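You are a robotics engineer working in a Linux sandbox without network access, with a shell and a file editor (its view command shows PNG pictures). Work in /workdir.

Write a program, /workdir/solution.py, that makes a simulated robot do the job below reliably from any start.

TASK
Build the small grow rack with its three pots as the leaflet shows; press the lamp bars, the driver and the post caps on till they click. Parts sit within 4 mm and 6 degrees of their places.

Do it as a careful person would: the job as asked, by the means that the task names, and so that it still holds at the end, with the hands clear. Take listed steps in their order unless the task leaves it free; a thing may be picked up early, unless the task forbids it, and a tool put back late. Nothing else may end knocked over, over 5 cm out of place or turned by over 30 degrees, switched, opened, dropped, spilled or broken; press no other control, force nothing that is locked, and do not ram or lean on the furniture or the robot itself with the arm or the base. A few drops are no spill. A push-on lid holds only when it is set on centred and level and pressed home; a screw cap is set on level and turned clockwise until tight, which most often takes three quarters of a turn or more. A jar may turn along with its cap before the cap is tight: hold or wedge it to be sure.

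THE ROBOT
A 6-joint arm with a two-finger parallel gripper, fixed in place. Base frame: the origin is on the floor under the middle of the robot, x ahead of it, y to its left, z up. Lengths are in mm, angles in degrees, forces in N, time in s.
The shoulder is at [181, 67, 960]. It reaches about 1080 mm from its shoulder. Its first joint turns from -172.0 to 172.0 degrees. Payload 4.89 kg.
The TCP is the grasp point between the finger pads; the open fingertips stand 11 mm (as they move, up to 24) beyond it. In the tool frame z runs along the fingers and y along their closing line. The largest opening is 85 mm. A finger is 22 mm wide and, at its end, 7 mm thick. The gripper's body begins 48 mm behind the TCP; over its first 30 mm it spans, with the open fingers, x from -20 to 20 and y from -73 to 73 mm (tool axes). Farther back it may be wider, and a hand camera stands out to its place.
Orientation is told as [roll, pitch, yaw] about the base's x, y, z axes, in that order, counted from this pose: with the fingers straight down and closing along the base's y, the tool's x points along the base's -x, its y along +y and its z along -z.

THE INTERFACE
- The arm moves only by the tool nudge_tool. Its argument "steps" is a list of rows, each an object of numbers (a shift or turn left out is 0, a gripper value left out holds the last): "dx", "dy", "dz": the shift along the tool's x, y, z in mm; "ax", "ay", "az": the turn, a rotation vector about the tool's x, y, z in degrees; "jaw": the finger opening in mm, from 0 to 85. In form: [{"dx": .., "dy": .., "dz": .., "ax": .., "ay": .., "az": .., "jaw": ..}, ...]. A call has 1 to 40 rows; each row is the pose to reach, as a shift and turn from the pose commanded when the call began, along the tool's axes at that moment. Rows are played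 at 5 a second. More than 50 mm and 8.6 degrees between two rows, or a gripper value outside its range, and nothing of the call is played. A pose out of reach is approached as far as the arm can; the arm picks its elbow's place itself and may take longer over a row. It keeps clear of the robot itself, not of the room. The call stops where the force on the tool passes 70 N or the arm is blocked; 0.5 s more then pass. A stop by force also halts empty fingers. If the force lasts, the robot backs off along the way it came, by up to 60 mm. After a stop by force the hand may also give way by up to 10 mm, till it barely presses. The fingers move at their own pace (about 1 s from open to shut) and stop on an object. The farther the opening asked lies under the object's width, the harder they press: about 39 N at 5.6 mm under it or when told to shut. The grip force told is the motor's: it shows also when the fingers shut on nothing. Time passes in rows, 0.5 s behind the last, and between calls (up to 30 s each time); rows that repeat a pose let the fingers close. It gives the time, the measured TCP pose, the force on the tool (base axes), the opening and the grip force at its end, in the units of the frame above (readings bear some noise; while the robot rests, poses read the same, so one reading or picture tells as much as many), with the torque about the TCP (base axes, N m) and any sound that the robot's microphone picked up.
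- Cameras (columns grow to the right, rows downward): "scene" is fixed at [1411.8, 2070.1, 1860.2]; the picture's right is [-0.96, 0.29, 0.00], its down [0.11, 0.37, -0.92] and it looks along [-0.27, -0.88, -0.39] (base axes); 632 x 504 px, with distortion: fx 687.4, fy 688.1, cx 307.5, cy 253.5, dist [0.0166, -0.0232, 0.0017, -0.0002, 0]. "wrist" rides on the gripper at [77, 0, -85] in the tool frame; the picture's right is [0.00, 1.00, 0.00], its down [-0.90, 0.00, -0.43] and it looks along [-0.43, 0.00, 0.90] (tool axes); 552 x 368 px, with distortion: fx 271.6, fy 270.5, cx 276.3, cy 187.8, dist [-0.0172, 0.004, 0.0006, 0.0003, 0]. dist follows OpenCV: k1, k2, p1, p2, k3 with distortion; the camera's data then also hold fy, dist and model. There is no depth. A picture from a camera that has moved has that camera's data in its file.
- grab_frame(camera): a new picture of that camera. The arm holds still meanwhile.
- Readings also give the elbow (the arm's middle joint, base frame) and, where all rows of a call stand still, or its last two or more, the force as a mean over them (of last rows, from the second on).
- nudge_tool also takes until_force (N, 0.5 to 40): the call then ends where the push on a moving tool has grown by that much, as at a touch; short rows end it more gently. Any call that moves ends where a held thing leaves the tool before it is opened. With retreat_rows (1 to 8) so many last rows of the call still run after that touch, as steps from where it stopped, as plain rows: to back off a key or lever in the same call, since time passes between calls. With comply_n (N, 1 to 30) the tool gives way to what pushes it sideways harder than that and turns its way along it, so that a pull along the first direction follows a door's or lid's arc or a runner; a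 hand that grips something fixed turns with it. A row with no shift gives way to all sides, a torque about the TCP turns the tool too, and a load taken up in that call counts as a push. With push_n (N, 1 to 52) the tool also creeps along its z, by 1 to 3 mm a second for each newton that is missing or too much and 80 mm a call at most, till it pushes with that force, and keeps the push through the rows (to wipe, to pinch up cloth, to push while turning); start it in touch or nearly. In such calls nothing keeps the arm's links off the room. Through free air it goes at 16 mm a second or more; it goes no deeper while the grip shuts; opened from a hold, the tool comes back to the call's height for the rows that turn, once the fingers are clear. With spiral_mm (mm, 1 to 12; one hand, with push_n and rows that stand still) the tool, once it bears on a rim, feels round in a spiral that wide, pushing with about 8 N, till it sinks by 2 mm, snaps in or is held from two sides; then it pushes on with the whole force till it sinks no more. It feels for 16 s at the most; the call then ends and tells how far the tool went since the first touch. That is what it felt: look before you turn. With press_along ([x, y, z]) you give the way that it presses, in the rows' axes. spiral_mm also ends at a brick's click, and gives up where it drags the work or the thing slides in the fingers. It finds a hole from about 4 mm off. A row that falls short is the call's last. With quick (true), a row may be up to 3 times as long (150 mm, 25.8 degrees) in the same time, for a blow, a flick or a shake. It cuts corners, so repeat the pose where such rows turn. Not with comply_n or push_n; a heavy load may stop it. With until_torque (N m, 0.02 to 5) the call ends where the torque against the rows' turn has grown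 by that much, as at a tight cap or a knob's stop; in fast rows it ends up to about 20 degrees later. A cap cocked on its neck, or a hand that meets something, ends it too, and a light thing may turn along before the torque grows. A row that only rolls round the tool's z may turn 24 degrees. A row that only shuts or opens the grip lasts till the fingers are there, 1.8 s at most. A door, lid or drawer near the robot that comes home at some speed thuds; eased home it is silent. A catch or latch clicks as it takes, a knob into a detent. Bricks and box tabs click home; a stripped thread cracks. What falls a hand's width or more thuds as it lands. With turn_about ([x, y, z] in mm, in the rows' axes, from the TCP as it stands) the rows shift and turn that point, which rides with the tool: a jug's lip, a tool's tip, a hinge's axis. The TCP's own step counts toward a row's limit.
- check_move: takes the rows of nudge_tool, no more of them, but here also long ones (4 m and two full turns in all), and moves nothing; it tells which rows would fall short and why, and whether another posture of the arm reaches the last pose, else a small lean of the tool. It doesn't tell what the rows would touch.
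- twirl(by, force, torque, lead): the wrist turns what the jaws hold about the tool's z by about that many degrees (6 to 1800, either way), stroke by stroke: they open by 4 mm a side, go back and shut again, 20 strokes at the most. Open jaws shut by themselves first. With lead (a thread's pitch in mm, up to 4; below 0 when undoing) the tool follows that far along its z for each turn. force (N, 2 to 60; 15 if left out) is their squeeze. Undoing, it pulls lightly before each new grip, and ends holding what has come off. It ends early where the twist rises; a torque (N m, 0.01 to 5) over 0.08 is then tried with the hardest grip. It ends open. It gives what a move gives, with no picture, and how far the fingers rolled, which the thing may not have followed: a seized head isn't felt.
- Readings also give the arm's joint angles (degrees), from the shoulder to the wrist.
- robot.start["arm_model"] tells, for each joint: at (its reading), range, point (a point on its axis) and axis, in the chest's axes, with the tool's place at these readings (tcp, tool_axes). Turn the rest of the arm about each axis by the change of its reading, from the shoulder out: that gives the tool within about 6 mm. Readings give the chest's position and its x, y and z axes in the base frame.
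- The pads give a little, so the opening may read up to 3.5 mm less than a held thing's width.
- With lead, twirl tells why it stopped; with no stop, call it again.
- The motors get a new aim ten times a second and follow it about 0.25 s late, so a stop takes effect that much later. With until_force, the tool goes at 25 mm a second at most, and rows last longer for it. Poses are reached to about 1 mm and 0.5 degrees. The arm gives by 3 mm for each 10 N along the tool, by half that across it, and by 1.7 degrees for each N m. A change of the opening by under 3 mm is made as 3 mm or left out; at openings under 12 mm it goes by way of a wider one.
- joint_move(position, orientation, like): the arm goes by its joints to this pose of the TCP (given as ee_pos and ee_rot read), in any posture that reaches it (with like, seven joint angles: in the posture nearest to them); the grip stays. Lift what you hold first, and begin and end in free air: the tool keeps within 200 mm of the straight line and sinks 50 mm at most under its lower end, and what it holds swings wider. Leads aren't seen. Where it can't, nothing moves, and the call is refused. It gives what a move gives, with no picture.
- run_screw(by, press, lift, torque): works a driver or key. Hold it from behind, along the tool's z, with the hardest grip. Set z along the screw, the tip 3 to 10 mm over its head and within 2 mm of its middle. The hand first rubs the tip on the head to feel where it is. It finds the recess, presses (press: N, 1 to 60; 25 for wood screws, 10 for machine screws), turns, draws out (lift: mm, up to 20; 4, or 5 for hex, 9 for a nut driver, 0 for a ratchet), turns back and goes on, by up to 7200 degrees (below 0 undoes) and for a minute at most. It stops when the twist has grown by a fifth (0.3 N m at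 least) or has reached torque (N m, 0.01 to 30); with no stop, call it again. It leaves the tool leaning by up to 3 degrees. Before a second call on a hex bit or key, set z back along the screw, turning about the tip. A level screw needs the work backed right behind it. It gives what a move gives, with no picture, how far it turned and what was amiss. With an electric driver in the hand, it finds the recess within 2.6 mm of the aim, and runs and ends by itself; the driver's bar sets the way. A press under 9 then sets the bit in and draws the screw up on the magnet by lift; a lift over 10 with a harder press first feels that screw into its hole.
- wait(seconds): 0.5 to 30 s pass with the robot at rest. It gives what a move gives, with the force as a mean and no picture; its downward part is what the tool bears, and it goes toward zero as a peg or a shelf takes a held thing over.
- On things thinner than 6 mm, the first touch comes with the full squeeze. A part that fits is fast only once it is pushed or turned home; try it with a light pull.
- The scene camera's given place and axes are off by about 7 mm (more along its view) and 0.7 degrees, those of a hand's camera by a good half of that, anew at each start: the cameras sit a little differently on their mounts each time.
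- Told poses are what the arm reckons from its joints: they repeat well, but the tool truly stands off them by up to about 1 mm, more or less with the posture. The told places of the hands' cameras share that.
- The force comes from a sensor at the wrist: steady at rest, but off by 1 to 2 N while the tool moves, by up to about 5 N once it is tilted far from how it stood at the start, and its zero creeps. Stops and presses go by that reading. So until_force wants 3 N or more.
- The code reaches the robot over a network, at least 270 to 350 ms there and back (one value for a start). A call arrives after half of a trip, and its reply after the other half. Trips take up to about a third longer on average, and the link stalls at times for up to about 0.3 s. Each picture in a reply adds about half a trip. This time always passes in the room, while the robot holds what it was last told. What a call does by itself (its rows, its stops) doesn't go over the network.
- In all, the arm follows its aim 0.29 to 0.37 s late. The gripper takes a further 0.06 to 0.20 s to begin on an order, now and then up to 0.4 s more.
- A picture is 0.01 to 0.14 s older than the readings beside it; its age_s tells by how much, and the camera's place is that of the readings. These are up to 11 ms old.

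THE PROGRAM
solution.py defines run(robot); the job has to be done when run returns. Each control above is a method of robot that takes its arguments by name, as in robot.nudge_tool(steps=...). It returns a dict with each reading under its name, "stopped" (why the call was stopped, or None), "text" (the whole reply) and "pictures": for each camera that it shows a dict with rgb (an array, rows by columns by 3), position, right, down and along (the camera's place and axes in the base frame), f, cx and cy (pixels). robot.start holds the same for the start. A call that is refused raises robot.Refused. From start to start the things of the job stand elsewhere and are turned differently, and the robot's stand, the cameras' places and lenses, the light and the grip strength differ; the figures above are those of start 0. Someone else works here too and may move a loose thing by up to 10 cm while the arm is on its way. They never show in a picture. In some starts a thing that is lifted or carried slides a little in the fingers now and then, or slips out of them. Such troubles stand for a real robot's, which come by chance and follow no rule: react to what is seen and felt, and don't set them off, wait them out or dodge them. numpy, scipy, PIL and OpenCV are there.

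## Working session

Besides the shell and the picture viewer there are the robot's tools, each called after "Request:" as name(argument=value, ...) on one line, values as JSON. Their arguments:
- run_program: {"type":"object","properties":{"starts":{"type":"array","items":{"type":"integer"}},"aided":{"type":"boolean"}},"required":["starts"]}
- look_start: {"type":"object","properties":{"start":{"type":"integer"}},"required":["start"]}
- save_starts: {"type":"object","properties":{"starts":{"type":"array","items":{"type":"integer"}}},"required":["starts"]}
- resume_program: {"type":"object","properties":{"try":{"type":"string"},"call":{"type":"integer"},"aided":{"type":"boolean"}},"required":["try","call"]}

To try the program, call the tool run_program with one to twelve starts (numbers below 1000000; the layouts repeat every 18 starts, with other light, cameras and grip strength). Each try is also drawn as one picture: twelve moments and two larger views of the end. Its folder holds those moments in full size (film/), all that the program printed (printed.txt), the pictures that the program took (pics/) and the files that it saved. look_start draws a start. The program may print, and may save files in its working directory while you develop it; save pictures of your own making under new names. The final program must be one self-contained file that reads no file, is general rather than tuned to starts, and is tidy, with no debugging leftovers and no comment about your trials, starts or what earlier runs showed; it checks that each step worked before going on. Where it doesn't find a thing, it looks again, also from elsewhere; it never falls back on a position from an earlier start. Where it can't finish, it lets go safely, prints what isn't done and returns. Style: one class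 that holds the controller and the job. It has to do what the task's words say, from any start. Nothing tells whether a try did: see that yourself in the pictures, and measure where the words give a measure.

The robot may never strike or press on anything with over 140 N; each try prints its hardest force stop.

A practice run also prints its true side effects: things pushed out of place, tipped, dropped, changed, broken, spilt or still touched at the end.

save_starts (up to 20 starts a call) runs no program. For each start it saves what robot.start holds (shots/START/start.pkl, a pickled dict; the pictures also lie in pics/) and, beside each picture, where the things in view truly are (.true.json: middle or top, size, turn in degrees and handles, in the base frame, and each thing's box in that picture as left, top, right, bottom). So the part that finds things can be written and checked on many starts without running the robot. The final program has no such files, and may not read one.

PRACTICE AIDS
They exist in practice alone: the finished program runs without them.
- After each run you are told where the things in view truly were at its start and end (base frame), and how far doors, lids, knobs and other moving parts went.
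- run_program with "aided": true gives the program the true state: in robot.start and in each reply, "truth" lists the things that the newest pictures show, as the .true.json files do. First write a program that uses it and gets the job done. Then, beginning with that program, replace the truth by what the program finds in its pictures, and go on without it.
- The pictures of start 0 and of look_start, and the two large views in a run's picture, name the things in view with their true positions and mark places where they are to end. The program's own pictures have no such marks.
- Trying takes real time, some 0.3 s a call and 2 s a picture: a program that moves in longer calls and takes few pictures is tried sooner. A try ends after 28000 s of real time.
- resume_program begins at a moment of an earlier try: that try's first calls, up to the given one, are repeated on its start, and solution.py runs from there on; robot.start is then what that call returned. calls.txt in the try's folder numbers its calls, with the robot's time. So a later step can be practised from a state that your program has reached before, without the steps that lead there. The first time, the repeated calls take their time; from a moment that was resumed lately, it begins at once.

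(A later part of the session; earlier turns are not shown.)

Request:
run_program(starts=[65,55,56,57,58,59,60,61,62,63,64,66])

```text
start 65: the program ran to its end; ended at 1365 s after 588 calls; force stops 0; side effects: none; picture: runs/033_start65/film.png
truly, at the start (base frame, mm): drip tray middle [448.0, -652.0, 756.0], turned 111.0 degrees; kale pot middle [622.0, -573.0, 780.0], turned -138.0 degrees; shiso pot middle [495.0, -445.0, 780.0], turned -135.0 degrees; radish pot middle [546.0, -506.0, 780.0], turned -89.0 degrees; chrome post middle [852.0, -95.0, 835.0], turned -135.0 degrees; tapered collar middle [489.0, -349.0, 758.0], turned -77.0 degrees; chrome post middle [898.0, -141.0, 835.0], turned -135.0 degrees; tapered collar middle [582.0, -368.0, 758.0], turned 27.0 degrees; chrome post middle [944.0, -187.0, 835.0], turned -135.0 degrees; tapered collar middle [602.0, -444.0, 758.0], turned -135.0 degrees; chrome post middle [990.0, -233.0, 835.0], turned -135.0 degrees; tapered collar middle [645.0, -486.0, 758.0], turned -135.0 degrees; lamp frame middle [1059.0, -4.0, 760.0], turned -118.0 degrees; lamp bar middle [700.0, -247.0, 763.0], turned -135.0 degrees; lamp bar middle [634.0, -157.0, 748.0], turned 44.0 degrees; clip-on driver middle [693.0, -537.0, 762.0], turned -45.0 degrees
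truly, at the end (base frame, mm): drip tray middle [791.0, -339.0, 782.0], turned -135.0 degrees; kale pot middle [843.0, -287.0, 808.0], turned -135.0 degrees; shiso pot middle [792.0, -339.0, 808.0], turned 136.0 degrees; radish pot middle [740.0, -391.0, 808.0], turned 135.0 degrees; chrome post middle [844.0, -200.0, 841.0], turned -139.0 degrees; tapered collar middle [843.0, -201.0, 901.0], turned -79.0 degrees; chrome post middle [653.0, -391.0, 841.0], turned -136.0 degrees; tapered collar middle [931.0, -288.0, 901.0], turned 27.0 degrees; chrome post middle [931.0, -288.0, 841.0], turned -135.0 degrees; tapered collar middle [653.0, -391.0, 901.0], turned -122.0 degrees; chrome post middle [741.0, -479.0, 841.0], turned -165.0 degrees; tapered collar middle [741.0, -479.0, 901.0], turned -135.0 degrees; lamp frame middle [891.0, -202.0, 810.0], turned -132.0 degrees; lamp bar middle [700.0, -247.0, 763.0], turned -135.0 degrees; lamp bar middle [634.0, -157.0, 748.0], turned 44.0 degrees; clip-on driver middle [693.0, -537.0, 762.0], turned -45.0 degrees
Trying again: the radish pot isn't where it was seen.
Trying again: stopped in row 7: the held thing left the tool.
Trying again: stopped in row 34: the held thing left the tool.
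Trying again: no frame is to be seen.
Trying again: no frame is to be seen.
Trying again: no frame is to be seen.
Trying again: no frame is to be seen.
Trying again: no frame is to be seen.
Stopped: no frame is to be seen. Not done: frame, bar 1, bar 2, driver, cap 1, cap 2, cap 3, cap 4.

start 55: the program ran to its end; ended at 1238 s after 515 calls; force stops 0; side effects: none; picture: runs/033_start55/film.png
truly, at the start (base frame, mm): drip tray middle [376.0, -544.0, 758.0], turned 93.0 degrees; kale pot middle [516.0, -467.0, 780.0], turned -138.0 degrees; shiso pot middle [378.0, -320.0, 780.0], turned -12.0 degrees; radish pot middle [439.0, -385.0, 780.0], turned 98.0 degrees; chrome post middle [746.0, 11.0, 835.0], turned -135.0 degrees; tapered collar middle [312.0, -388.0, 758.0], turned 126.0 degrees; chrome post middle [792.0, -35.0, 835.0], turned -135.0 degrees; tapered collar middle [290.0, -344.0, 758.0], turned -47.0 degrees; chrome post middle [838.0, -81.0, 835.0], turned -135.0 degrees; tapered collar middle [496.0, -338.0, 758.0], turned -135.0 degrees; chrome post middle [884.0, -127.0, 835.0], turned -135.0 degrees; tapered collar middle [539.0, -380.0, 758.0], turned -135.0 degrees; lamp frame middle [943.0, 129.0, 760.0], turned 171.0 degrees; lamp bar middle [578.0, -144.0, 763.0], turned 42.0 degrees; lamp bar middle [581.0, 10.0, 748.0], turned 49.0 degrees; clip-on driver middle [608.0, -430.0, 762.0], turned -70.0 degrees
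truly, at the end (base frame, mm): drip tray middle [685.0, -234.0, 782.0], turned -135.0 degrees; kale pot middle [737.0, -182.0, 808.0], turned -135.0 degrees; shiso pot middle [685.0, -234.0, 808.0], turned 45.0 degrees; radish pot middle [633.0, -286.0, 808.0], turned -135.0 degrees; chrome post middle [738.0, -95.0, 841.0], turned -135.0 degrees; chrome post middle [547.0, -285.0, 841.0], turned -136.0 degrees; tapered collar middle [738.0, -94.0, 901.0], turned -46.0 degrees; chrome post middle [825.0, -182.0, 841.0], turned -135.0 degrees; tapered collar middle [547.0, -285.0, 901.0], turned -119.0 degrees; chrome post middle [634.0, -373.0, 841.0], turned -135.0 degrees; lamp frame middle [686.0, -233.0, 906.0], turned 45.0 degrees; lamp bar middle [711.0, -258.0, 920.0], turned -135.0 degrees; lamp bar middle [660.0, -207.0, 920.0], turned 45.0 degrees; clip-on driver middle [686.0, -233.0, 926.0], turned -135.0 degrees; post cap middle [547.0, -285.0, 926.0], turned 142.0 degrees; post cap middle [825.0, -182.0, 926.0], turned 57.0 degrees
Trying again: the cap has been moved.
The rack is built.

start 56: the program ran to its end; ended at 1292 s after 533 calls; force stops 0; side effects: none; picture: runs/033_start56/film.png
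truly, at the start (base frame, mm): drip tray middle [276.0, -690.0, 756.0], turned -31.0 degrees; kale pot middle [443.0, -634.0, 780.0], turned 136.0 degrees; shiso pot middle [327.0, -499.0, 780.0], turned 55.0 degrees; radish pot middle [382.0, -544.0, 780.0], turned -132.0 degrees; chrome post middle [675.0, -131.0, 835.0], turned -135.0 degrees; tapered collar middle [274.0, -543.0, 758.0], turned 137.0 degrees; chrome post middle [721.0, -177.0, 835.0], turned -135.0 degrees; tapered collar middle [396.0, -380.0, 758.0], turned 136.0 degrees; chrome post middle [767.0, -223.0, 835.0], turned -135.0 degrees; tapered collar middle [219.0, -499.0, 758.0], turned -63.0 degrees; chrome post middle [813.0, -269.0, 835.0], turned -135.0 degrees; tapered collar middle [468.0, -522.0, 758.0], turned -135.0 degrees; lamp frame middle [890.0, -44.0, 760.0], turned 172.0 degrees; lamp bar middle [523.0, -283.0, 763.0], turned -135.0 degrees; lamp bar middle [458.0, -170.0, 750.0], turned 50.0 degrees; clip-on driver middle [516.0, -573.0, 762.0], turned -45.0 degrees
truly, at the end (base frame, mm): drip tray middle [616.0, -374.0, 782.0], turned 45.0 degrees; kale pot middle [668.0, -321.0, 808.0], turned 135.0 degrees; shiso pot middle [617.0, -373.0, 808.0], turned -45.0 degrees; radish pot middle [564.0, -425.0, 808.0], turned 135.0 degrees; chrome post middle [667.0, -235.0, 841.0], turned -135.0 degrees; chrome post middle [476.0, -426.0, 841.0], turned -135.0 degrees; tapered collar middle [476.0, -426.0, 901.0], turned 136.0 degrees; chrome post middle [755.0, -323.0, 841.0], turned -135.0 degrees; tapered collar middle [667.0, -235.0, 901.0], turned -59.0 degrees; chrome post middle [564.0, -514.0, 841.0], turned -135.0 degrees; lamp frame middle [616.0, -375.0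, 906.0], turned 45.0 degrees; lamp bar middle [641.0, -400.0, 920.0], turned 45.0 degrees; lamp bar middle [590.0, -349.0, 920.0], turned 45.0 degrees; clip-on driver middle [616.0, -375.0, 926.0], turned -135.0 degrees; post cap middle [475.0, -426.0, 926.0], turned -98.0 degrees; post cap middle [755.0, -323.0, 926.0], turned 73.0 degrees
The rack is built.

start 57: the program ran to its end; ended at 1387 s after 572 calls; force stops 0; side effects: none; picture: runs/033_start57/film.png
truly, at the start (base frame, mm): drip tray middle [363.0, -557.0, 756.0], turned -36.0 degrees; kale pot middle [528.0, -507.0, 780.0], turned 86.0 degrees; shiso pot middle [309.0, -366.0, 780.0], turned 159.0 degrees; radish pot middle [452.0, -385.0, 780.0], turned -137.0 degrees; chrome post middle [746.0, 11.0, 835.0], turned -135.0 degrees; tapered collar middle [412.0, -253.0, 758.0], turned -135.0 degrees; chrome post middle [792.0, -35.0, 835.0], turned -135.0 degrees; tapered collar middle [445.0, -223.0, 758.0], turned 59.0 degrees; chrome post middle [838.0, -81.0, 835.0], turned -135.0 degrees; tapered collar middle [496.0, -338.0, 758.0], turned -135.0 degrees; chrome post middle [884.0, -127.0, 835.0], turned -135.0 degrees; tapered collar middle [385.0, -347.0, 758.0], turned 24.0 degrees; lamp frame middle [940.0, 119.0, 760.0], turned 13.0 degrees; lamp bar middle [594.0, -141.0, 763.0], turned -135.0 degrees; lamp bar middle [555.0, -103.0, 763.0], turned -135.0 degrees; clip-on driver middle [573.0, -421.0, 762.0], turned 30.0 degrees
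truly, at the end (base frame, mm): drip tray middle [686.0, -233.0, 782.0], turned 45.0 degrees; kale pot middle [738.0, -181.0, 808.0], turned 45.0 degrees; shiso pot middle [686.0, -233.0, 808.0], turned -135.0 degrees; radish pot middle [634.0, -285.0, 808.0], turned -45.0 degrees; chrome post middle [738.0, -94.0, 841.0], turned -135.0 degrees; chrome post middle [547.0, -285.0, 841.0], turned -135.0 degrees; tapered collar middle [547.0, -285.0, 901.0], turned 58.0 degrees; chrome post middle [825.0, -182.0, 841.0], turned -135.0 degrees; chrome post middle [634.0, -373.0, 841.0], turned -136.0 degrees; tapered collar middle [738.0, -94.0, 901.0], turned 23.0 degrees; lamp frame middle [686.0, -233.0, 906.0], turned 45.0 degrees; lamp bar middle [712.0, -258.0, 920.0], turned -135.0 degrees; lamp bar middle [661.0, -207.0, 920.0], turned -135.0 degrees; clip-on driver middle [686.0, -233.0, 926.0], turned 45.0 degrees; post cap middle [825.0, -182.0, 926.0], turned -164.0 degrees; post cap middle [547.0, -285.0, 926.0], turned 19.0 degrees
Trying again: the shiso pot has been moved.
Trying again: stopped in row 8: the held thing left the tool.
Trying again: stopped in row 6: the held thing left the tool.
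The rack is built.

start 58: the program ran to its end; ended at 1190 s after 498 calls; force stops 0; side effects: none; picture: runs/033_start58/film.png
truly, at the start (base frame, mm): drip tray middle [464.0, -673.0, 758.0], turned 105.0 degrees; kale pot middle [587.0, -608.0, 780.0], turned -138.0 degrees; shiso pot middle [436.0, -470.0, 780.0], turned 40.0 degrees; radish pot middle [538.0, -547.0, 780.0], turned 106.0 degrees; chrome post middle [817.0, -131.0, 835.0], turned -135.0 degrees; tapered collar middle [482.0, -395.0, 758.0], turned -135.0 degrees; chrome post middle [863.0, -177.0, 835.0], turned -135.0 degrees; tapered collar middle [538.0, -433.0, 758.0], turned 55.0 degrees; chrome post middle [909.0, -223.0, 835.0], turned -135.0 degrees; tapered collar middle [567.0, -479.0, 758.0], turned -135.0 degrees; chrome post middle [955.0, -269.0, 835.0], turned -135.0 degrees; tapered collar middle [610.0, -522.0, 758.0], turned -135.0 degrees; lamp frame middle [1022.0, -22.0, 760.0], turned 134.0 degrees; lamp bar middle [665.0, -283.0, 763.0], turned -135.0 degrees; lamp bar middle [626.0, -244.0, 763.0], turned -135.0 degrees; clip-on driver middle [658.0, -573.0, 762.0], turned -45.0 degrees
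truly, at the end (base frame, mm): drip tray middle [756.0, -376.0, 782.0], turned -135.0 degrees; kale pot middle [807.0, -324.0, 808.0], turned -135.0 degrees; shiso pot middle [755.0, -377.0, 808.0], turned 134.0 degrees; radish pot middle [704.0, -428.0, 808.0], turned -135.0 degrees; chrome post middle [809.0, -236.0, 841.0], turned -135.0 degrees; tapered collar middle [809.0, -236.0, 902.0], turned -135.0 degrees; chrome post middle [617.0, -427.0, 841.0], turned -135.0 degrees; chrome post middle [896.0, -323.0, 841.0], turned -135.0 degrees; tapered collar middle [617.0, -426.0, 901.0], turned -120.0 degrees; chrome post middle [705.0, -514.0, 841.0], turned -135.0 degrees; lamp frame middle [756.0, -375.0, 906.0], turned 45.0 degrees; lamp bar middle [782.0, -400.0, 920.0], turned 45.0 degrees; lamp bar middle [731.0, -349.0, 920.0], turned -135.0 degrees; clip-on driver middle [756.0, -375.0, 926.0], turned -135.0 degrees; post cap middle [617.0, -427.0, 926.0], turned -133.0 degrees; post cap middle [809.0, -236.0, 926.0], turned 150.0 degrees
The rack is built.

start 59: the program ran to its end; ended at 1341 s after 545 calls; force stops 0; side effects: none; picture: runs/033_start59/film.png
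truly, at the start (base frame, mm): drip tray middle [340.0, -549.0, 756.0], turned -21.0 degrees; kale pot middle [532.0, -487.0, 780.0], turned 178.0 degrees; shiso pot middle [389.0, -339.0, 780.0], turned -135.0 degrees; radish pot middle [453.0, -403.0, 780.0], turned -132.0 degrees; chrome post middle [746.0, 11.0, 835.0], turned -135.0 degrees; tapered collar middle [412.0, -253.0, 758.0], turned -135.0 degrees; chrome post middle [792.0, -35.0, 835.0], turned -135.0 degrees; tapered collar middle [454.0, -296.0, 758.0], turned -135.0 degrees; chrome post middle [838.0, -81.0, 835.0], turned -135.0 degrees; tapered collar middle [496.0, -338.0, 758.0], turned -135.0 degrees; chrome post middle [884.0, -127.0, 835.0], turned -135.0 degrees; tapered collar middle [524.0, -375.0, 758.0], turned -70.0 degrees; lamp frame middle [908.0, 98.0, 760.0], turned 47.0 degrees; lamp bar middle [594.0, -141.0, 763.0], turned -135.0 degrees; lamp bar middle [444.0, -114.0, 750.0], turned 46.0 degrees; clip-on driver middle [587.0, -431.0, 762.0], turned -45.0 degrees
truly, at the end (base frame, mm): drip tray middle [685.0, -234.0, 782.0], turned 45.0 degrees; kale pot middle [737.0, -183.0, 808.0], turned 135.0 degrees; shiso pot middle [684.0, -235.0, 808.0], turned -46.0 degrees; radish pot middle [633.0, -286.0, 808.0], turned -45.0 degrees; chrome post middle [738.0, -94.0, 841.0], turned -135.0 degrees; tapered collar middle [738.0, -94.0, 901.0], turned -135.0 degrees; chrome post middle [547.0, -285.0, 841.0], turned -135.0 degrees; chrome post middle [825.0, -182.0, 841.0], turned -136.0 degrees; tapered collar middle [547.0, -285.0, 901.0], turned -119.0 degrees; chrome post middle [634.0, -373.0, 841.0], turned -135.0 degrees; lamp frame middle [686.0, -234.0, 906.0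], turned -135.0 degrees; lamp bar middle [711.0, -259.0, 920.0], turned -135.0 degrees; lamp bar middle [660.0, -208.0, 920.0], turned -135.0 degrees; clip-on driver middle [686.0, -234.0, 926.0], turned -135.0 degrees; post cap middle [547.0, -286.0, 926.0], turned -134.0 degrees; post cap middle [738.0, -94.0, 926.0], turned -20.0 degrees
Trying again: stopped in row 5: the held thing left the tool.
The rack is built.

start 60: the program ran to its end; ended at 1339 s after 564 calls; force stops 0; side effects: none; picture: runs/033_start60/film.png
truly, at the start (base frame, mm): drip tray middle [263.0, -628.0, 758.0], turned -47.0 degrees; kale pot middle [376.0, -600.0, 780.0], turned -151.0 degrees; shiso pot middle [248.0, -397.0, 780.0], turned -65.0 degrees; radish pot middle [327.0, -472.0, 780.0], turned -41.0 degrees; chrome post middle [640.0, -96.0, 835.0], turned -135.0 degrees; tapered collar middle [311.0, -325.0, 758.0], turned -27.0 degrees; chrome post middle [686.0, -142.0, 835.0], turned -135.0 degrees; tapered collar middle [187.0, -433.0, 758.0], turned -152.0 degrees; chrome post middle [732.0, -188.0, 835.0], turned -135.0 degrees; tapered collar middle [357.0, -531.0, 758.0], turned 29.0 degrees; chrome post middle [778.0, -234.0, 835.0], turned -135.0 degrees; tapered collar middle [286.0, -518.0, 758.0], turned -135.0 degrees; lamp frame middle [816.0, 22.0, 760.0], turned -74.0 degrees; lamp bar middle [488.0, -248.0, 763.0], turned -135.0 degrees; lamp bar middle [454.0, -116.0, 750.0], turned -136.0 degrees; clip-on driver middle [481.0, -538.0, 762.0], turned -45.0 degrees
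truly, at the end (base frame, mm): drip tray middle [579.0, -338.0, 782.0], turned 45.0 degrees; kale pot middle [632.0, -287.0, 808.0], turned -135.0 degrees; shiso pot middle [580.0, -339.0, 808.0], turned -135.0 degrees; radish pot middle [528.0, -391.0, 808.0], turned -135.0 degrees; chrome post middle [632.0, -200.0, 841.0], turned -135.0 degrees; tapered collar middle [440.0, -391.0, 901.0], turned -30.0 degrees; chrome post middle [440.0, -391.0, 841.0], turned -135.0 degrees; tapered collar middle [631.0, -200.0, 901.0], turned -153.0 degrees; chrome post middle [719.0, -288.0, 841.0], turned -136.0 degrees; chrome post middle [528.0, -479.0, 841.0], turned -135.0 degrees; lamp frame middle [579.0, -340.0, 906.0], turned -135.0 degrees; lamp bar middle [605.0, -365.0, 920.0], turned -135.0 degrees; lamp bar middle [554.0, -314.0, 920.0], turned 45.0 degrees; clip-on driver middle [579.0, -340.0, 926.0], turned -135.0 degrees; post cap middle [440.0, -391.0, 926.0], turned -12.0 degrees; post cap middle [719.0, -288.0, 926.0], turned -120.0 degrees
Trying again: stopped in row 8: the held thing left the tool.
The rack is built.

start 61: the program ran to its end; ended at 1467 s after 608 calls; force stops 0; side effects: none; picture: runs/033_start61/film.png
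truly, at the start (base frame, mm): drip tray middle [373.0, -700.0, 757.0], turned 52.0 degrees; kale pot middle [544.0, -610.0, 780.0], turned -129.0 degrees; shiso pot middle [389.0, -481.0, 780.0], turned -135.0 degrees; radish pot middle [453.0, -544.0, 780.0], turned -132.0 degrees; chrome post middle [746.0, -131.0, 835.0], turned -135.0 degrees; tapered collar middle [286.0, -559.0, 758.0], turned 37.0 degrees; chrome post middle [792.0, -177.0, 835.0], turned -135.0 degrees; tapered collar middle [348.0, -574.0, 758.0], turned -171.0 degrees; chrome post middle [838.0, -223.0, 835.0], turned -135.0 degrees; tapered collar middle [496.0, -479.0, 758.0], turned -135.0 degrees; chrome post middle [884.0, -269.0, 835.0], turned -135.0 degrees; tapered collar middle [524.0, -518.0, 758.0], turned 81.0 degrees; lamp frame middle [929.0, -30.0, 760.0], turned 151.0 degrees; lamp bar middle [594.0, -283.0, 763.0], turned -135.0 degrees; lamp bar middle [555.0, -244.0, 763.0], turned -135.0 degrees; clip-on driver middle [587.0, -573.0, 762.0], turned -45.0 degrees
truly, at the end (base frame, mm): drip tray middle [685.0, -376.0, 782.0], turned -135.0 degrees; kale pot middle [736.0, -324.0, 808.0], turned -45.0 degrees; shiso pot middle [684.0, -376.0, 808.0], turned -45.0 degrees; radish pot middle [632.0, -427.0, 808.0], turned -45.0 degrees; chrome post middle [738.0, -236.0, 841.0], turned -135.0 degrees; tapered collar middle [738.0, -236.0, 901.0], turned 39.0 degrees; chrome post middle [547.0, -427.0, 841.0], turned -142.0 degrees; chrome post middle [825.0, -323.0, 841.0], turned -135.0 degrees; tapered collar middle [547.0, -427.0, 901.0], turned -136.0 degrees; chrome post middle [634.0, -514.0, 841.0], turned -135.0 degrees; lamp frame middle [687.0, -375.0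, 906.0], turned 45.0 degrees; lamp bar middle [712.0, -400.0, 920.0], turned -135.0 degrees; lamp bar middle [661.0, -349.0, 920.0], turned -135.0 degrees; clip-on driver middle [687.0, -375.0, 926.0], turned -135.0 degrees; post cap middle [738.0, -236.0, 926.0], turned -67.0 degrees; post cap middle [825.0, -323.0, 926.0], turned -180.0 degrees
Trying again: stopped in row 10: the held thing left the tool.
Trying again: stopped in row 7: the held thing left the tool.
The rack is built.

start 62: the program ran to its end; ended at 1205 s after 495 calls; force stops 0; side effects: none; picture: runs/033_start62/film.png
truly, at the start (base frame, mm): drip tray middle [362.0, -626.0, 756.0], turned -44.0 degrees; kale pot middle [534.0, -559.0, 780.0], turned 118.0 degrees; shiso pot middle [333.0, -363.0, 780.0], turned -83.0 degrees; radish pot middle [423.0, -436.0, 780.0], turned 33.0 degrees; chrome post middle [746.0, -60.0, 835.0], turned -135.0 degrees; tapered collar middle [411.0, -324.0, 758.0], turned -135.0 degrees; chrome post middle [792.0, -106.0, 835.0], turned -135.0 degrees; tapered collar middle [454.0, -366.0, 758.0], turned -135.0 degrees; chrome post middle [838.0, -152.0, 835.0], turned -135.0 degrees; tapered collar middle [496.0, -409.0, 758.0], turned -135.0 degrees; chrome post middle [884.0, -198.0, 835.0], turned -135.0 degrees; tapered collar middle [539.0, -451.0, 758.0], turned -135.0 degrees; lamp frame middle [889.0, -33.0, 760.0], turned 141.0 degrees; lamp bar middle [594.0, -212.0, 763.0], turned -135.0 degrees; lamp bar middle [555.0, -173.0, 763.0], turned -135.0 degrees; clip-on driver middle [591.0, -485.0, 762.0], turned -155.0 degrees
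truly, at the end (base frame, mm): drip tray middle [684.0, -305.0, 782.0], turned 45.0 degrees; kale pot middle [736.0, -253.0, 808.0], turned 135.0 degrees; shiso pot middle [683.0, -306.0, 808.0], turned -134.0 degrees; radish pot middle [633.0, -357.0, 808.0], turned -45.0 degrees; chrome post middle [738.0, -165.0, 841.0], turned -135.0 degrees; tapered collar middle [738.0, -165.0, 902.0], turned -137.0 degrees; chrome post middle [547.0, -356.0, 841.0], turned -135.0 degrees; chrome post middle [825.0, -253.0, 841.0], turned -135.0 degrees; tapered collar middle [546.0, -356.0, 901.0], turned -107.0 degrees; chrome post middle [634.0, -444.0, 841.0], turned -135.0 degrees; lamp frame middle [686.0, -304.0, 906.0], turned -135.0 degrees; lamp bar middle [711.0, -330.0, 920.0], turned -135.0 degrees; lamp bar middle [661.0, -278.0, 920.0], turned -135.0 degrees; clip-on driver middle [686.0, -304.0, 926.0], turned -135.0 degrees; post cap middle [634.0, -443.0, 926.0], turned -167.0 degrees; post cap middle [738.0, -166.0, 926.0], turned -44.0 degrees
The rack is built.

start 63: the program ran to its end; ended at 1174 s after 492 calls; force stops 0; side effects: none; picture: runs/033_start63/film.png
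truly, at the start (base frame, mm): drip tray middle [476.0, -610.0, 758.0], turned -21.0 degrees; kale pot middle [638.0, -581.0, 780.0], turned -63.0 degrees; shiso pot middle [461.0, -397.0, 780.0], turned 23.0 degrees; radish pot middle [557.0, -491.0, 780.0], turned -112.0 degrees; chrome post middle [852.0, -96.0, 835.0], turned -135.0 degrees; tapered collar middle [493.0, -323.0, 758.0], turned -120.0 degrees; chrome post middle [898.0, -142.0, 835.0], turned -135.0 degrees; tapered collar middle [525.0, -366.0, 758.0], turned 92.0 degrees; chrome post middle [944.0, -188.0, 835.0], turned -135.0 degrees; tapered collar middle [602.0, -444.0, 758.0], turned -135.0 degrees; chrome post middle [990.0, -234.0, 835.0], turned -135.0 degrees; tapered collar middle [645.0, -487.0, 758.0], turned -135.0 degrees; lamp frame middle [1010.0, 3.0, 760.0], turned 114.0 degrees; lamp bar middle [700.0, -248.0, 763.0], turned -135.0 degrees; lamp bar middle [630.0, -231.0, 763.0], turned 35.0 degrees; clip-on driver middle [693.0, -538.0, 762.0], turned -45.0 degrees
truly, at the end (base frame, mm): drip tray middle [792.0, -340.0, 782.0], turned 45.0 degrees; kale pot middle [843.0, -288.0, 808.0], turned -45.0 degrees; shiso pot middle [792.0, -339.0, 808.0], turned 135.0 degrees; radish pot middle [740.0, -391.0, 808.0], turned -45.0 degrees; chrome post middle [844.0, -201.0, 841.0], turned -135.0 degrees; tapered collar middle [844.0, -201.0, 901.0], turned -121.0 degrees; chrome post middle [653.0, -391.0, 841.0], turned -135.0 degrees; chrome post middle [931.0, -288.0, 841.0], turned -120.0 degrees; tapered collar middle [652.0, -391.0, 901.0], turned -118.0 degrees; chrome post middle [740.0, -479.0, 841.0], turned -151.0 degrees; lamp frame middle [792.0, -340.0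, 906.0], turned -135.0 degrees; lamp bar middle [817.0, -365.0, 920.0], turned -135.0 degrees; lamp bar middle [767.0, -314.0, 920.0], turned 45.0 degrees; clip-on driver middle [792.0, -340.0, 926.0], turned -135.0 degrees; post cap middle [931.0, -288.0, 926.0], turned 164.0 degrees; post cap middle [653.0, -391.0, 926.0], turned -2.0 degrees
The rack is built.

start 64: the program ran to its end; ended at 1278 s after 518 calls; force stops 0; side effects: none; picture: runs/033_start64/film.png
truly, at the start (base frame, mm): drip tray middle [447.0, -611.0, 758.0], turned 0.0 degrees; kale pot middle [587.0, -537.0, 780.0], turned -138.0 degrees; shiso pot middle [460.0, -410.0, 780.0], turned -135.0 degrees; radish pot middle [524.0, -452.0, 780.0], turned -150.0 degrees; chrome post middle [817.0, -60.0, 835.0], turned -135.0 degrees; tapered collar middle [457.0, -304.0, 758.0], turned -144.0 degrees; chrome post middle [863.0, -106.0, 835.0], turned -135.0 degrees; tapered collar middle [525.0, -366.0, 758.0], turned -135.0 degrees; chrome post middle [909.0, -152.0, 835.0], turned -135.0 degrees; tapered collar middle [361.0, -429.0, 758.0], turned 158.0 degrees; chrome post middle [955.0, -198.0, 835.0], turned -135.0 degrees; tapered collar middle [587.0, -412.0, 758.0], turned -47.0 degrees; lamp frame middle [1029.0, -1.0, 760.0], turned -153.0 degrees; lamp bar middle [665.0, -212.0, 763.0], turned -135.0 degrees; lamp bar middle [725.0, -71.0, 760.0], turned 52.0 degrees; clip-on driver middle [665.0, -515.0, 762.0], turned -41.0 degrees
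truly, at the end (base frame, mm): drip tray middle [757.0, -306.0, 782.0], turned 45.0 degrees; kale pot middle [809.0, -254.0, 808.0], turned -135.0 degrees; shiso pot middle [757.0, -306.0, 808.0], turned -45.0 degrees; radish pot middle [705.0, -357.0, 808.0], turned -45.0 degrees; chrome post middle [808.0, -165.0, 841.0], turned -135.0 degrees; tapered collar middle [617.0, -356.0, 901.0], turned -146.0 degrees; chrome post middle [617.0, -356.0, 841.0], turned -135.0 degrees; chrome post middle [896.0, -253.0, 841.0], turned -135.0 degrees; tapered collar middle [808.0, -165.0, 901.0], turned 155.0 degrees; chrome post middle [705.0, -443.0, 841.0], turned -150.0 degrees; lamp frame middle [756.0, -304.0, 906.0], turned 45.0 degrees; lamp bar middle [782.0, -329.0, 920.0], turned -135.0 degrees; lamp bar middle [731.0, -279.0, 920.0], turned 45.0 degrees; clip-on driver middle [756.0, -304.0, 926.0], turned -135.0 degrees; post cap middle [705.0, -443.0, 926.0], turned -105.0 degrees; post cap middle [896.0, -253.0, 926.0], turned 90.0 degrees
Trying again: the collar isn't where it was seen.
The rack is built.

start 66: the program ran to its end; ended at 1203 s after 490 calls; force stops 0; side effects: none; picture: runs/033_start66/film.png
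truly, at the start (base frame, mm): drip tray middle [382.0, -403.0, 758.0], turned -45.0 degrees; kale pot middle [535.0, -421.0, 780.0], turned 88.0 degrees; shiso pot middle [358.0, -222.0, 780.0], turned -46.0 degrees; radish pot middle [452.0, -332.0, 780.0], turned -132.0 degrees; chrome post middle [746.0, 81.0, 835.0], turned -135.0 degrees; tapered collar middle [390.0, -168.0, 758.0], turned 124.0 degrees; chrome post middle [792.0, 35.0, 835.0], turned -135.0 degrees; tapered collar middle [454.0, -225.0, 758.0], turned -135.0 degrees; chrome post middle [838.0, -11.0, 835.0], turned -135.0 degrees; tapered collar middle [496.0, -267.0, 758.0], turned -135.0 degrees; chrome post middle [884.0, -57.0, 835.0], turned -135.0 degrees; tapered collar middle [539.0, -323.0, 758.0], turned -64.0 degrees; lamp frame middle [906.0, 187.0, 760.0], turned 157.0 degrees; lamp bar middle [594.0, -71.0, 763.0], turned -135.0 degrees; lamp bar middle [555.0, -32.0, 763.0], turned -135.0 degrees; clip-on driver middle [587.0, -361.0, 762.0], turned -45.0 degrees
truly, at the end (base frame, mm): drip tray middle [685.0, -163.0, 782.0], turned 45.0 degrees; kale pot middle [735.0, -112.0, 808.0], turned 46.0 degrees; shiso pot middle [683.0, -164.0, 808.0], turned -134.0 degrees; radish pot middle [633.0, -215.0, 808.0], turned 135.0 degrees; chrome post middle [738.0, -24.0, 841.0], turned -135.0 degrees; tapered collar middle [738.0, -24.0, 901.0], turned 128.0 degrees; chrome post middle [547.0, -214.0, 841.0], turned -135.0 degrees; chrome post middle [825.0, -111.0, 841.0], turned -136.0 degrees; tapered collar middle [547.0, -214.0, 901.0], turned -119.0 degrees; chrome post middle [634.0, -302.0, 841.0], turned -136.0 degrees; lamp frame middle [686.0, -162.0, 906.0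], turned -135.0 degrees; lamp bar middle [711.0, -188.0, 920.0], turned 45.0 degrees; lamp bar middle [661.0, -137.0, 920.0], turned 45.0 degrees; clip-on driver middle [686.0, -162.0, 926.0], turned -135.0 degrees; post cap middle [634.0, -302.0, 926.0], turned -169.0 degrees; post cap middle [825.0, -111.0, 926.0], turned 1.0 degrees
The rack is built.
```

```bash
cd /workdir; for s in 62 66; do grep -E "^(CHECK|DOWN|=====|GRIP|HOVER|INSPECT) (tray|kale|shiso)" runs/033_start$s/log.txt | cut -c1-190; echo; done; for s in 65 57 59 60 61; do awk '/^=====/{n=$2" "$3} /left the tool/&&!/TROUBLE/{print n, $0}' runs/033_start$s/log.txt | cut -c1-170; done
```

```text
===== tray [0.0 0.0 24.0|0.0 0.0 0.0]
INSPECT tray [455.2 -3.0 -4.1|4.6 -0.4 91.3]
HOVER tray [455.2 -3.0 -4.1|4.6 -0.4 91.3] [455.0 -4.9 -3.8|4.6 -0.4 91.3] 0.84
GRIP tray [ 0.16 -0.26  0.57] [-0.2   0.91 -0.18] [0.94 0.9  0.79 0.27 0.27]
GRIP tray [ 0.02 -0.16  0.16] [-0.57  0.12 -0.11] [0.98 0.94 0.69 0.8  0.27]
DOWN tray [0.0 0.9 -1.5|-0.0 -0.1 0.2]
CHECK tray [0.0 0.0 24.0|0.0 0.0 180.0] [0.4 -1.5 23.2|-0.0 0.0 -179.8] 0.94 [0.5 -1.1 21.9|-1.0 0.4 -179.8] 0.94
===== kale pot [-73.6 -1.8 27.2|0.0 -0.0 0.2]
INSPECT kale pot [288.0 71.9 0.3|0.0 0.0 72.7]
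HOVER kale pot [288.0 71.9 0.3|0.0 0.0 72.7] [288.1 72.0 0.3|0.0 0.0 72.6] 0.6
GRIP kale pot [ 0.2  -0.16  0.33] [-0.05 -0.19  0.04] [0.93 0.89 0.8  0.28 0.24 0.1 ]
GRIP kale pot [ 0.21 -0.1   0.33] [-0.06 -0.18  0.05] [0.92 0.88 0.79 0.45 0.08 0.11]
DOWN kale pot [0.9 0.2 0.8|-0.0 -0.1 -0.2]
CHECK kale pot [-73.6 -1.8 27.2|-0.0 -0.0 90.2] [-73.5 -0.5 27.8|-0.0 -0.0 89.9] 0.59 [-81.7 3.0 27.5|9.2 -4.2 90.8] 0.67
===== shiso pot [0.4 -1.5 27.2|0.0 -0.0 0.2]
INSPECT shiso pot [290.1 -209.2 0.1|0.0 0.0 52.4]
HOVER shiso pot [290.1 -209.2 0.1|0.0 0.0 52.4] [289.9 -209.0 0.2|0.0 0.0 52.4] 0.7
GRIP shiso pot [ 0.14 -0.1   0.37] [ 0.01 -0.22 -0.05] [0.86 0.82 0.75 0.3  0.13 0.07]
GRIP shiso pot [ 0.02 -0.12  0.3 ] [ 0.06 -0.35 -0.09] [0.79 0.76 0.69 0.12 0.14 0.15]
DOWN shiso pot [0.3 0.3 0.9|0.0 0.1 0.3]
CHECK shiso pot [0.4 -1.5 27.2|0.0 -0.0 0.2] [0.9 -0.8 28.1|0.0 -0.0 0.5] 0.62 [-6.7 2.9 27.9|4.7 8.5 2.1] 0.68

===== tray [0.0 0.0 24.0|0.0 0.0 0.0]
INSPECT tray [385.1 -46.1 -0.5|0.0 -0.0 90.0]
HOVER tray [385.1 -46.1 -0.5|0.0 -0.0 90.0] [385.2 -47.0 -0.3|0.0 -0.0 90.0] 0.97
GRIP tray [ 0.01 -0.08  0.37] [-0.76  0.05 -0.12] [0.98 0.94 0.71 0.24 0.25]
GRIP tray [ 0.   -0.07  0.3 ] [-0.14  0.01 -0.08] [0.99 0.95 0.82 0.25 0.23]
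DOWN tray [0.2 -0.0 -0.9|-0.1 0.0 0.1]
CHECK tray [0.0 0.0 24.0|0.0 0.0 180.0] [-0.1 -1.1 24.0|-0.0 0.0 -179.8] 0.91 [-0.1 -0.4 22.8|-1.8 0.2 -179.8] 0.94
===== kale pot [-74.1 -1.4 28.0|0.0 -0.0 0.2]
INSPECT kale pot [289.9 77.3 0.9|1.9 -2.9 42.7]
HOVER kale pot [289.9 77.3 0.9|-3.0 -1.9 132.8] [290.2 77.2 0.9|-2.9 -1.9 132.2] 0.66
GRIP kale pot [0.19 0.21 0.21] [-0.1   0.25  0.14] [0.81 0.77 0.72 0.42 0.   0.  ]
GRIP kale pot [0.32 0.24 0.21] [-0.08  0.31  0.13] [0.84 0.83 0.52 0.48 0.1  0.09]
DOWN kale pot [1.0 -0.7 1.8|-0.4 -0.3 -0.1]
CHECK kale pot [-74.1 -1.4 28.0|-0.0 -0.0 90.2] [-73.6 -0.7 27.2|-0.0 -0.0 90.8] 0.59 [-75.6 2.5 27.2|2.2 -4.0 91.3] 0.69
===== shiso pot [-0.1 -1.1 28.0|0.0 -0.0 0.2]
INSPECT shiso pot [273.3 -191.0 -0.4|-0.0 0.0 -0.9]
HOVER shiso pot [273.3 -191.0 -0.4|0.0 0.0 89.1] [273.6 -191.0 -0.3|0.0 0.0 89.0] 0.64
GRIP shiso pot [-0.26 -0.09 -0.09] [ 0.01 -0.19 -0.03] [ 0.86  0.82  0.76  0.03 -0.07 -0.04]
GRIP shiso pot [-0.24 -0.05 -0.15] [ 0.02 -0.21 -0.03] [0.9  0.86 0.76 0.09 0.12 0.2 ]
DOWN shiso pot [-0.5 0.7 -0.3|0.1 -0.1 -0.0]
CHECK shiso pot [-0.1 -1.1 28.0|0.0 -0.0 0.2] [-0.0 -1.2 27.0|0.0 -0.0 0.4] 0.58 [-1.7 1.4 27.0|3.3 1.8 0.9] 0.7

post [-134.7   #243 t559.6 n7  [-215.4 -130.3 205.2|-0.1 0.1 90.2] w 0.0 g 28.5 F [0.6 0.9 0.4] stopped in row 7: the held thing left the tool; the commanded pose is now 
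frame [0.2   #390 t916.9 n40  [-106.1 -25.0 255.6|0.2 -23.4 94.6] w 1.2 g 0.9 F [0.3 0.6 1.8] stopped in row 34: the held thing left the tool; the commanded pose is now t
frame [0.5   #350 t842.4 n31  [-425.6 -67.0 177.4|-0.1 -0.1 148.1] w 0.0 g 10.4 F [-0.4 -0.1 -0.9] heard: thud stopped in row 8: the held thing left the tool; the command
frame [0.5   #379 t912.5 n31  [-426.5 -63.9 161.9|-0.1 -0.1 148.2] w 0.0 g 25.3 F [-0.8 -0.4 -0.7] stopped in row 6: the held thing left the tool; the commanded pose is n
tray [0.0   #49 t107.1 n26  [504.7 -6.2 140.8|0.9 -1.9 114.3] w 0.0 g 29.0 F [ 0.6  0.2 -0.3] stopped in row 5: the held thing left the tool; the commanded pose is now th
tray [0.0   #69 t155.6 n24  [358.6 -5.4 132.9|-0.2 0.2 109.5] w 0.0 g 30.9 F [ 1.1  0.8 -0.4] stopped in row 8: the held thing left the tool; the commanded pose is now th
collar [135.2   #259 t625.8 n15  [228.5 -50.8 217.9|0.1 0.0 72.6] w 0.0 g 22.1 F [-0.2 -0.1 -0.3] heard: thud stopped in row 10: the held thing left the tool; the command
bar [1.0   #385 t926.0 n40  [0.7 -153.4 174.6|-0.3 -0.1 -180.0] w 0.0 g 24.2 F [-0.6  0.3  0.3] stopped in row 7: the held thing left the tool; the commanded pose is now 
```

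View /workdir/runs/033_start65/film.png

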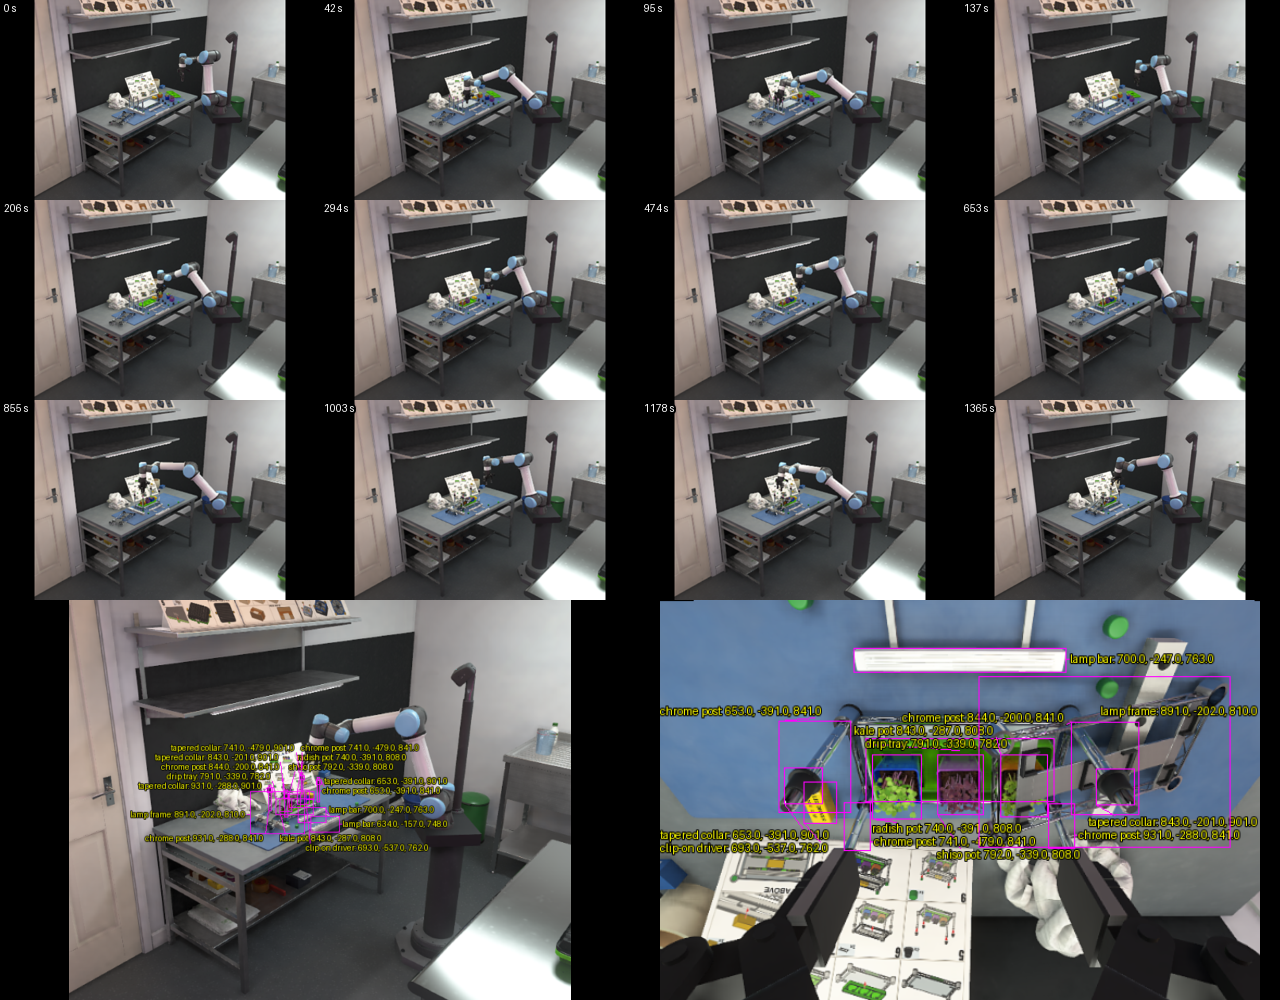

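```bash
cd /workdir; awk '/===== frame/{n++} n==1' runs/033_start65/log.txt | grep -v "pic$" | grep -A9 "^PLAN" | cut -c1-200 | head -12; echo; grep -h -A14 "===== frame" runs/03[0-3]*/log.txt | grep "^PLAN" | awk '{print $2,$3,$4,$5,$6,$7}' | sort | awk '{k=$4" "$5" "$6; c[k]++} END{for(k in c) print c[k],k}'; for f in runs/03[0-3]*/log.txt; do awk -v f=${f:5:11} '/===== frame/{n=1} n&&/^PLAN/{ if ($2>4) print f, $0; n=0}' $f | cut -c1-150; done
```

```text
PLAN 8.89 [-0.0 -7.0 39.4|-180.0 24.0 -90.0] [-426.3 -48.6 -0.8|0.0 0.0 16.9] [0.2 0.2 145.5|0.0 0.0 0.0] 82.6 82.6
  #383 t896.4 n2  [-393.9 -54.5 131.6|0.2 25.5 -9.6] w 84.7 g 0.0 F [0.3 1.4 2.1]
  #384 t901.5 n21  [-422.6 -63.3 55.7|-0.0 -23.9 106.8] w 84.7 g 0.1 F [0.9 0.5 1.9]
HOVER frame [-426.3 -48.6 -0.8|0.0 0.0 16.9] [-426.3 -49.0 -0.2|0.1 -0.0 16.8] 0.5
  #386 t904.0 n5 {'until_force': 6} [-424.3 -55.0 38.7|-0.0 -23.9 106.7] w 84.7 g 0.1 F [0.6 0.2 2.3]
  #387 t906.0 n2  [-424.3 -55.2 39.0|-0.0 -23.9 106.7] w 66.7 g 35.3 F [ 0.9 -0.2  2.1]
  #388 t907.7 n4  [-424.1 -55.3 58.3|-0.0 -23.9 106.7] w 66.7 g 35.7 F [ 0.5  0.6 -0.2]
GRIP frame [ 0.12  0.21 -0.48] [ 0.06 -0.41 -0.13] [0.78 0.74 0.32 0.16 0.17]
  #390 t916.9 n40  [-106.1 -25.0 255.6|0.2 -23.4 94.6] w 1.2 g 0.9 F [0.3 0.6 1.8] stopped in row 34: the held thing left the tool; the commanded pose is now the measured one
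TROUBLE stopped in row 34: the held thing left the tool

1 36.4|-180.0 0.0 -90.0]
3 27.8|180.0 16.0 180.0]
4 39.4|-180.0 24.0 -90.0]
24 25.6|180.0 0.0 180.0]
2 28.2|180.0 24.0 180.0]
030_start36 PLAN 8.93 [-0.0 -7.0 39.4|-180.0 24.0 -90.0] [-406.8 -30.2 -1.1|-0.0 -0.0 26.1] [0.3 -0.3 145.5|0.0 0.0 -0.0] 82.6 82.6
032_start45 PLAN 6.67 [-9.2 0.0 28.2|180.0 24.0 180.0] [-396.3 -87.3 -1.1|0.0 -0.0 69.3] [0.0 -0.3 145.5|-0.0 -0.0 180.0] 53 53
032_start46 PLAN 5.15 [-6.2 0.0 27.8|180.0 16.0 180.0] [-407.0 -23.1 -0.8|-0.0 -0.0 162.0] [0.1 -0.7 145.5|0.0 0.0 -0.0] 53 53
032_start47 PLAN 8.88 [-0.0 -7.0 39.4|-180.0 24.0 -90.0] [-426.0 -48.1 -1.3|-0.0 -0.0 16.9] [0.3 0.4 145.5|0.0 -0.0 0.0] 82.6 82.6
032_start52 PLAN 4.65 [-0.0 -0.0 36.4|-180.0 0.0 -90.0] [-401.0 21.9 -2.3|2.9 -1.5 -87.3] [0.6 -0.9 145.5|0.0 0.0 0.1] 82.6 82.6
032_start54 PLAN 8.93 [-0.0 -7.0 39.4|-180.0 24.0 -90.0] [-406.7 -30.5 -1.0|-0.0 0.0 26.1] [0.4 -0.2 145.5|0.0 0.0 0.1] 82.6 82.6
033_start58 PLAN 4.51 [-6.2 0.0 27.8|180.0 16.0 180.0] [-436.8 -62.7 -0.8|0.0 -0.0 88.8] [0.4 -0.2 145.5|0.0 0.0 0.1] 53 53
033_start63 PLAN 6.33 [-9.2 0.0 28.2|180.0 24.0 180.0] [-396.3 -86.5 -0.8|0.0 -0.0 69.2] [-0.1 0.3 145.5|-0.0 -0.0 180.0] 53 53
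033_start64 PLAN 5.26 [-6.2 0.0 27.8|180.0 16.0 180.0] [-406.7 -24.6 -1.0|0.0 -0.0 162.0] [0.5 -1.1 145.5|0.0 0.0 0.1] 53 53
033_start65 PLAN 8.89 [-0.0 -7.0 39.4|-180.0 24.0 -90.0] [-426.3 -48.6 -0.8|0.0 0.0 16.9] [0.2 0.2 145.5|0.0 0.0 0.0] 82.6 82.6
```

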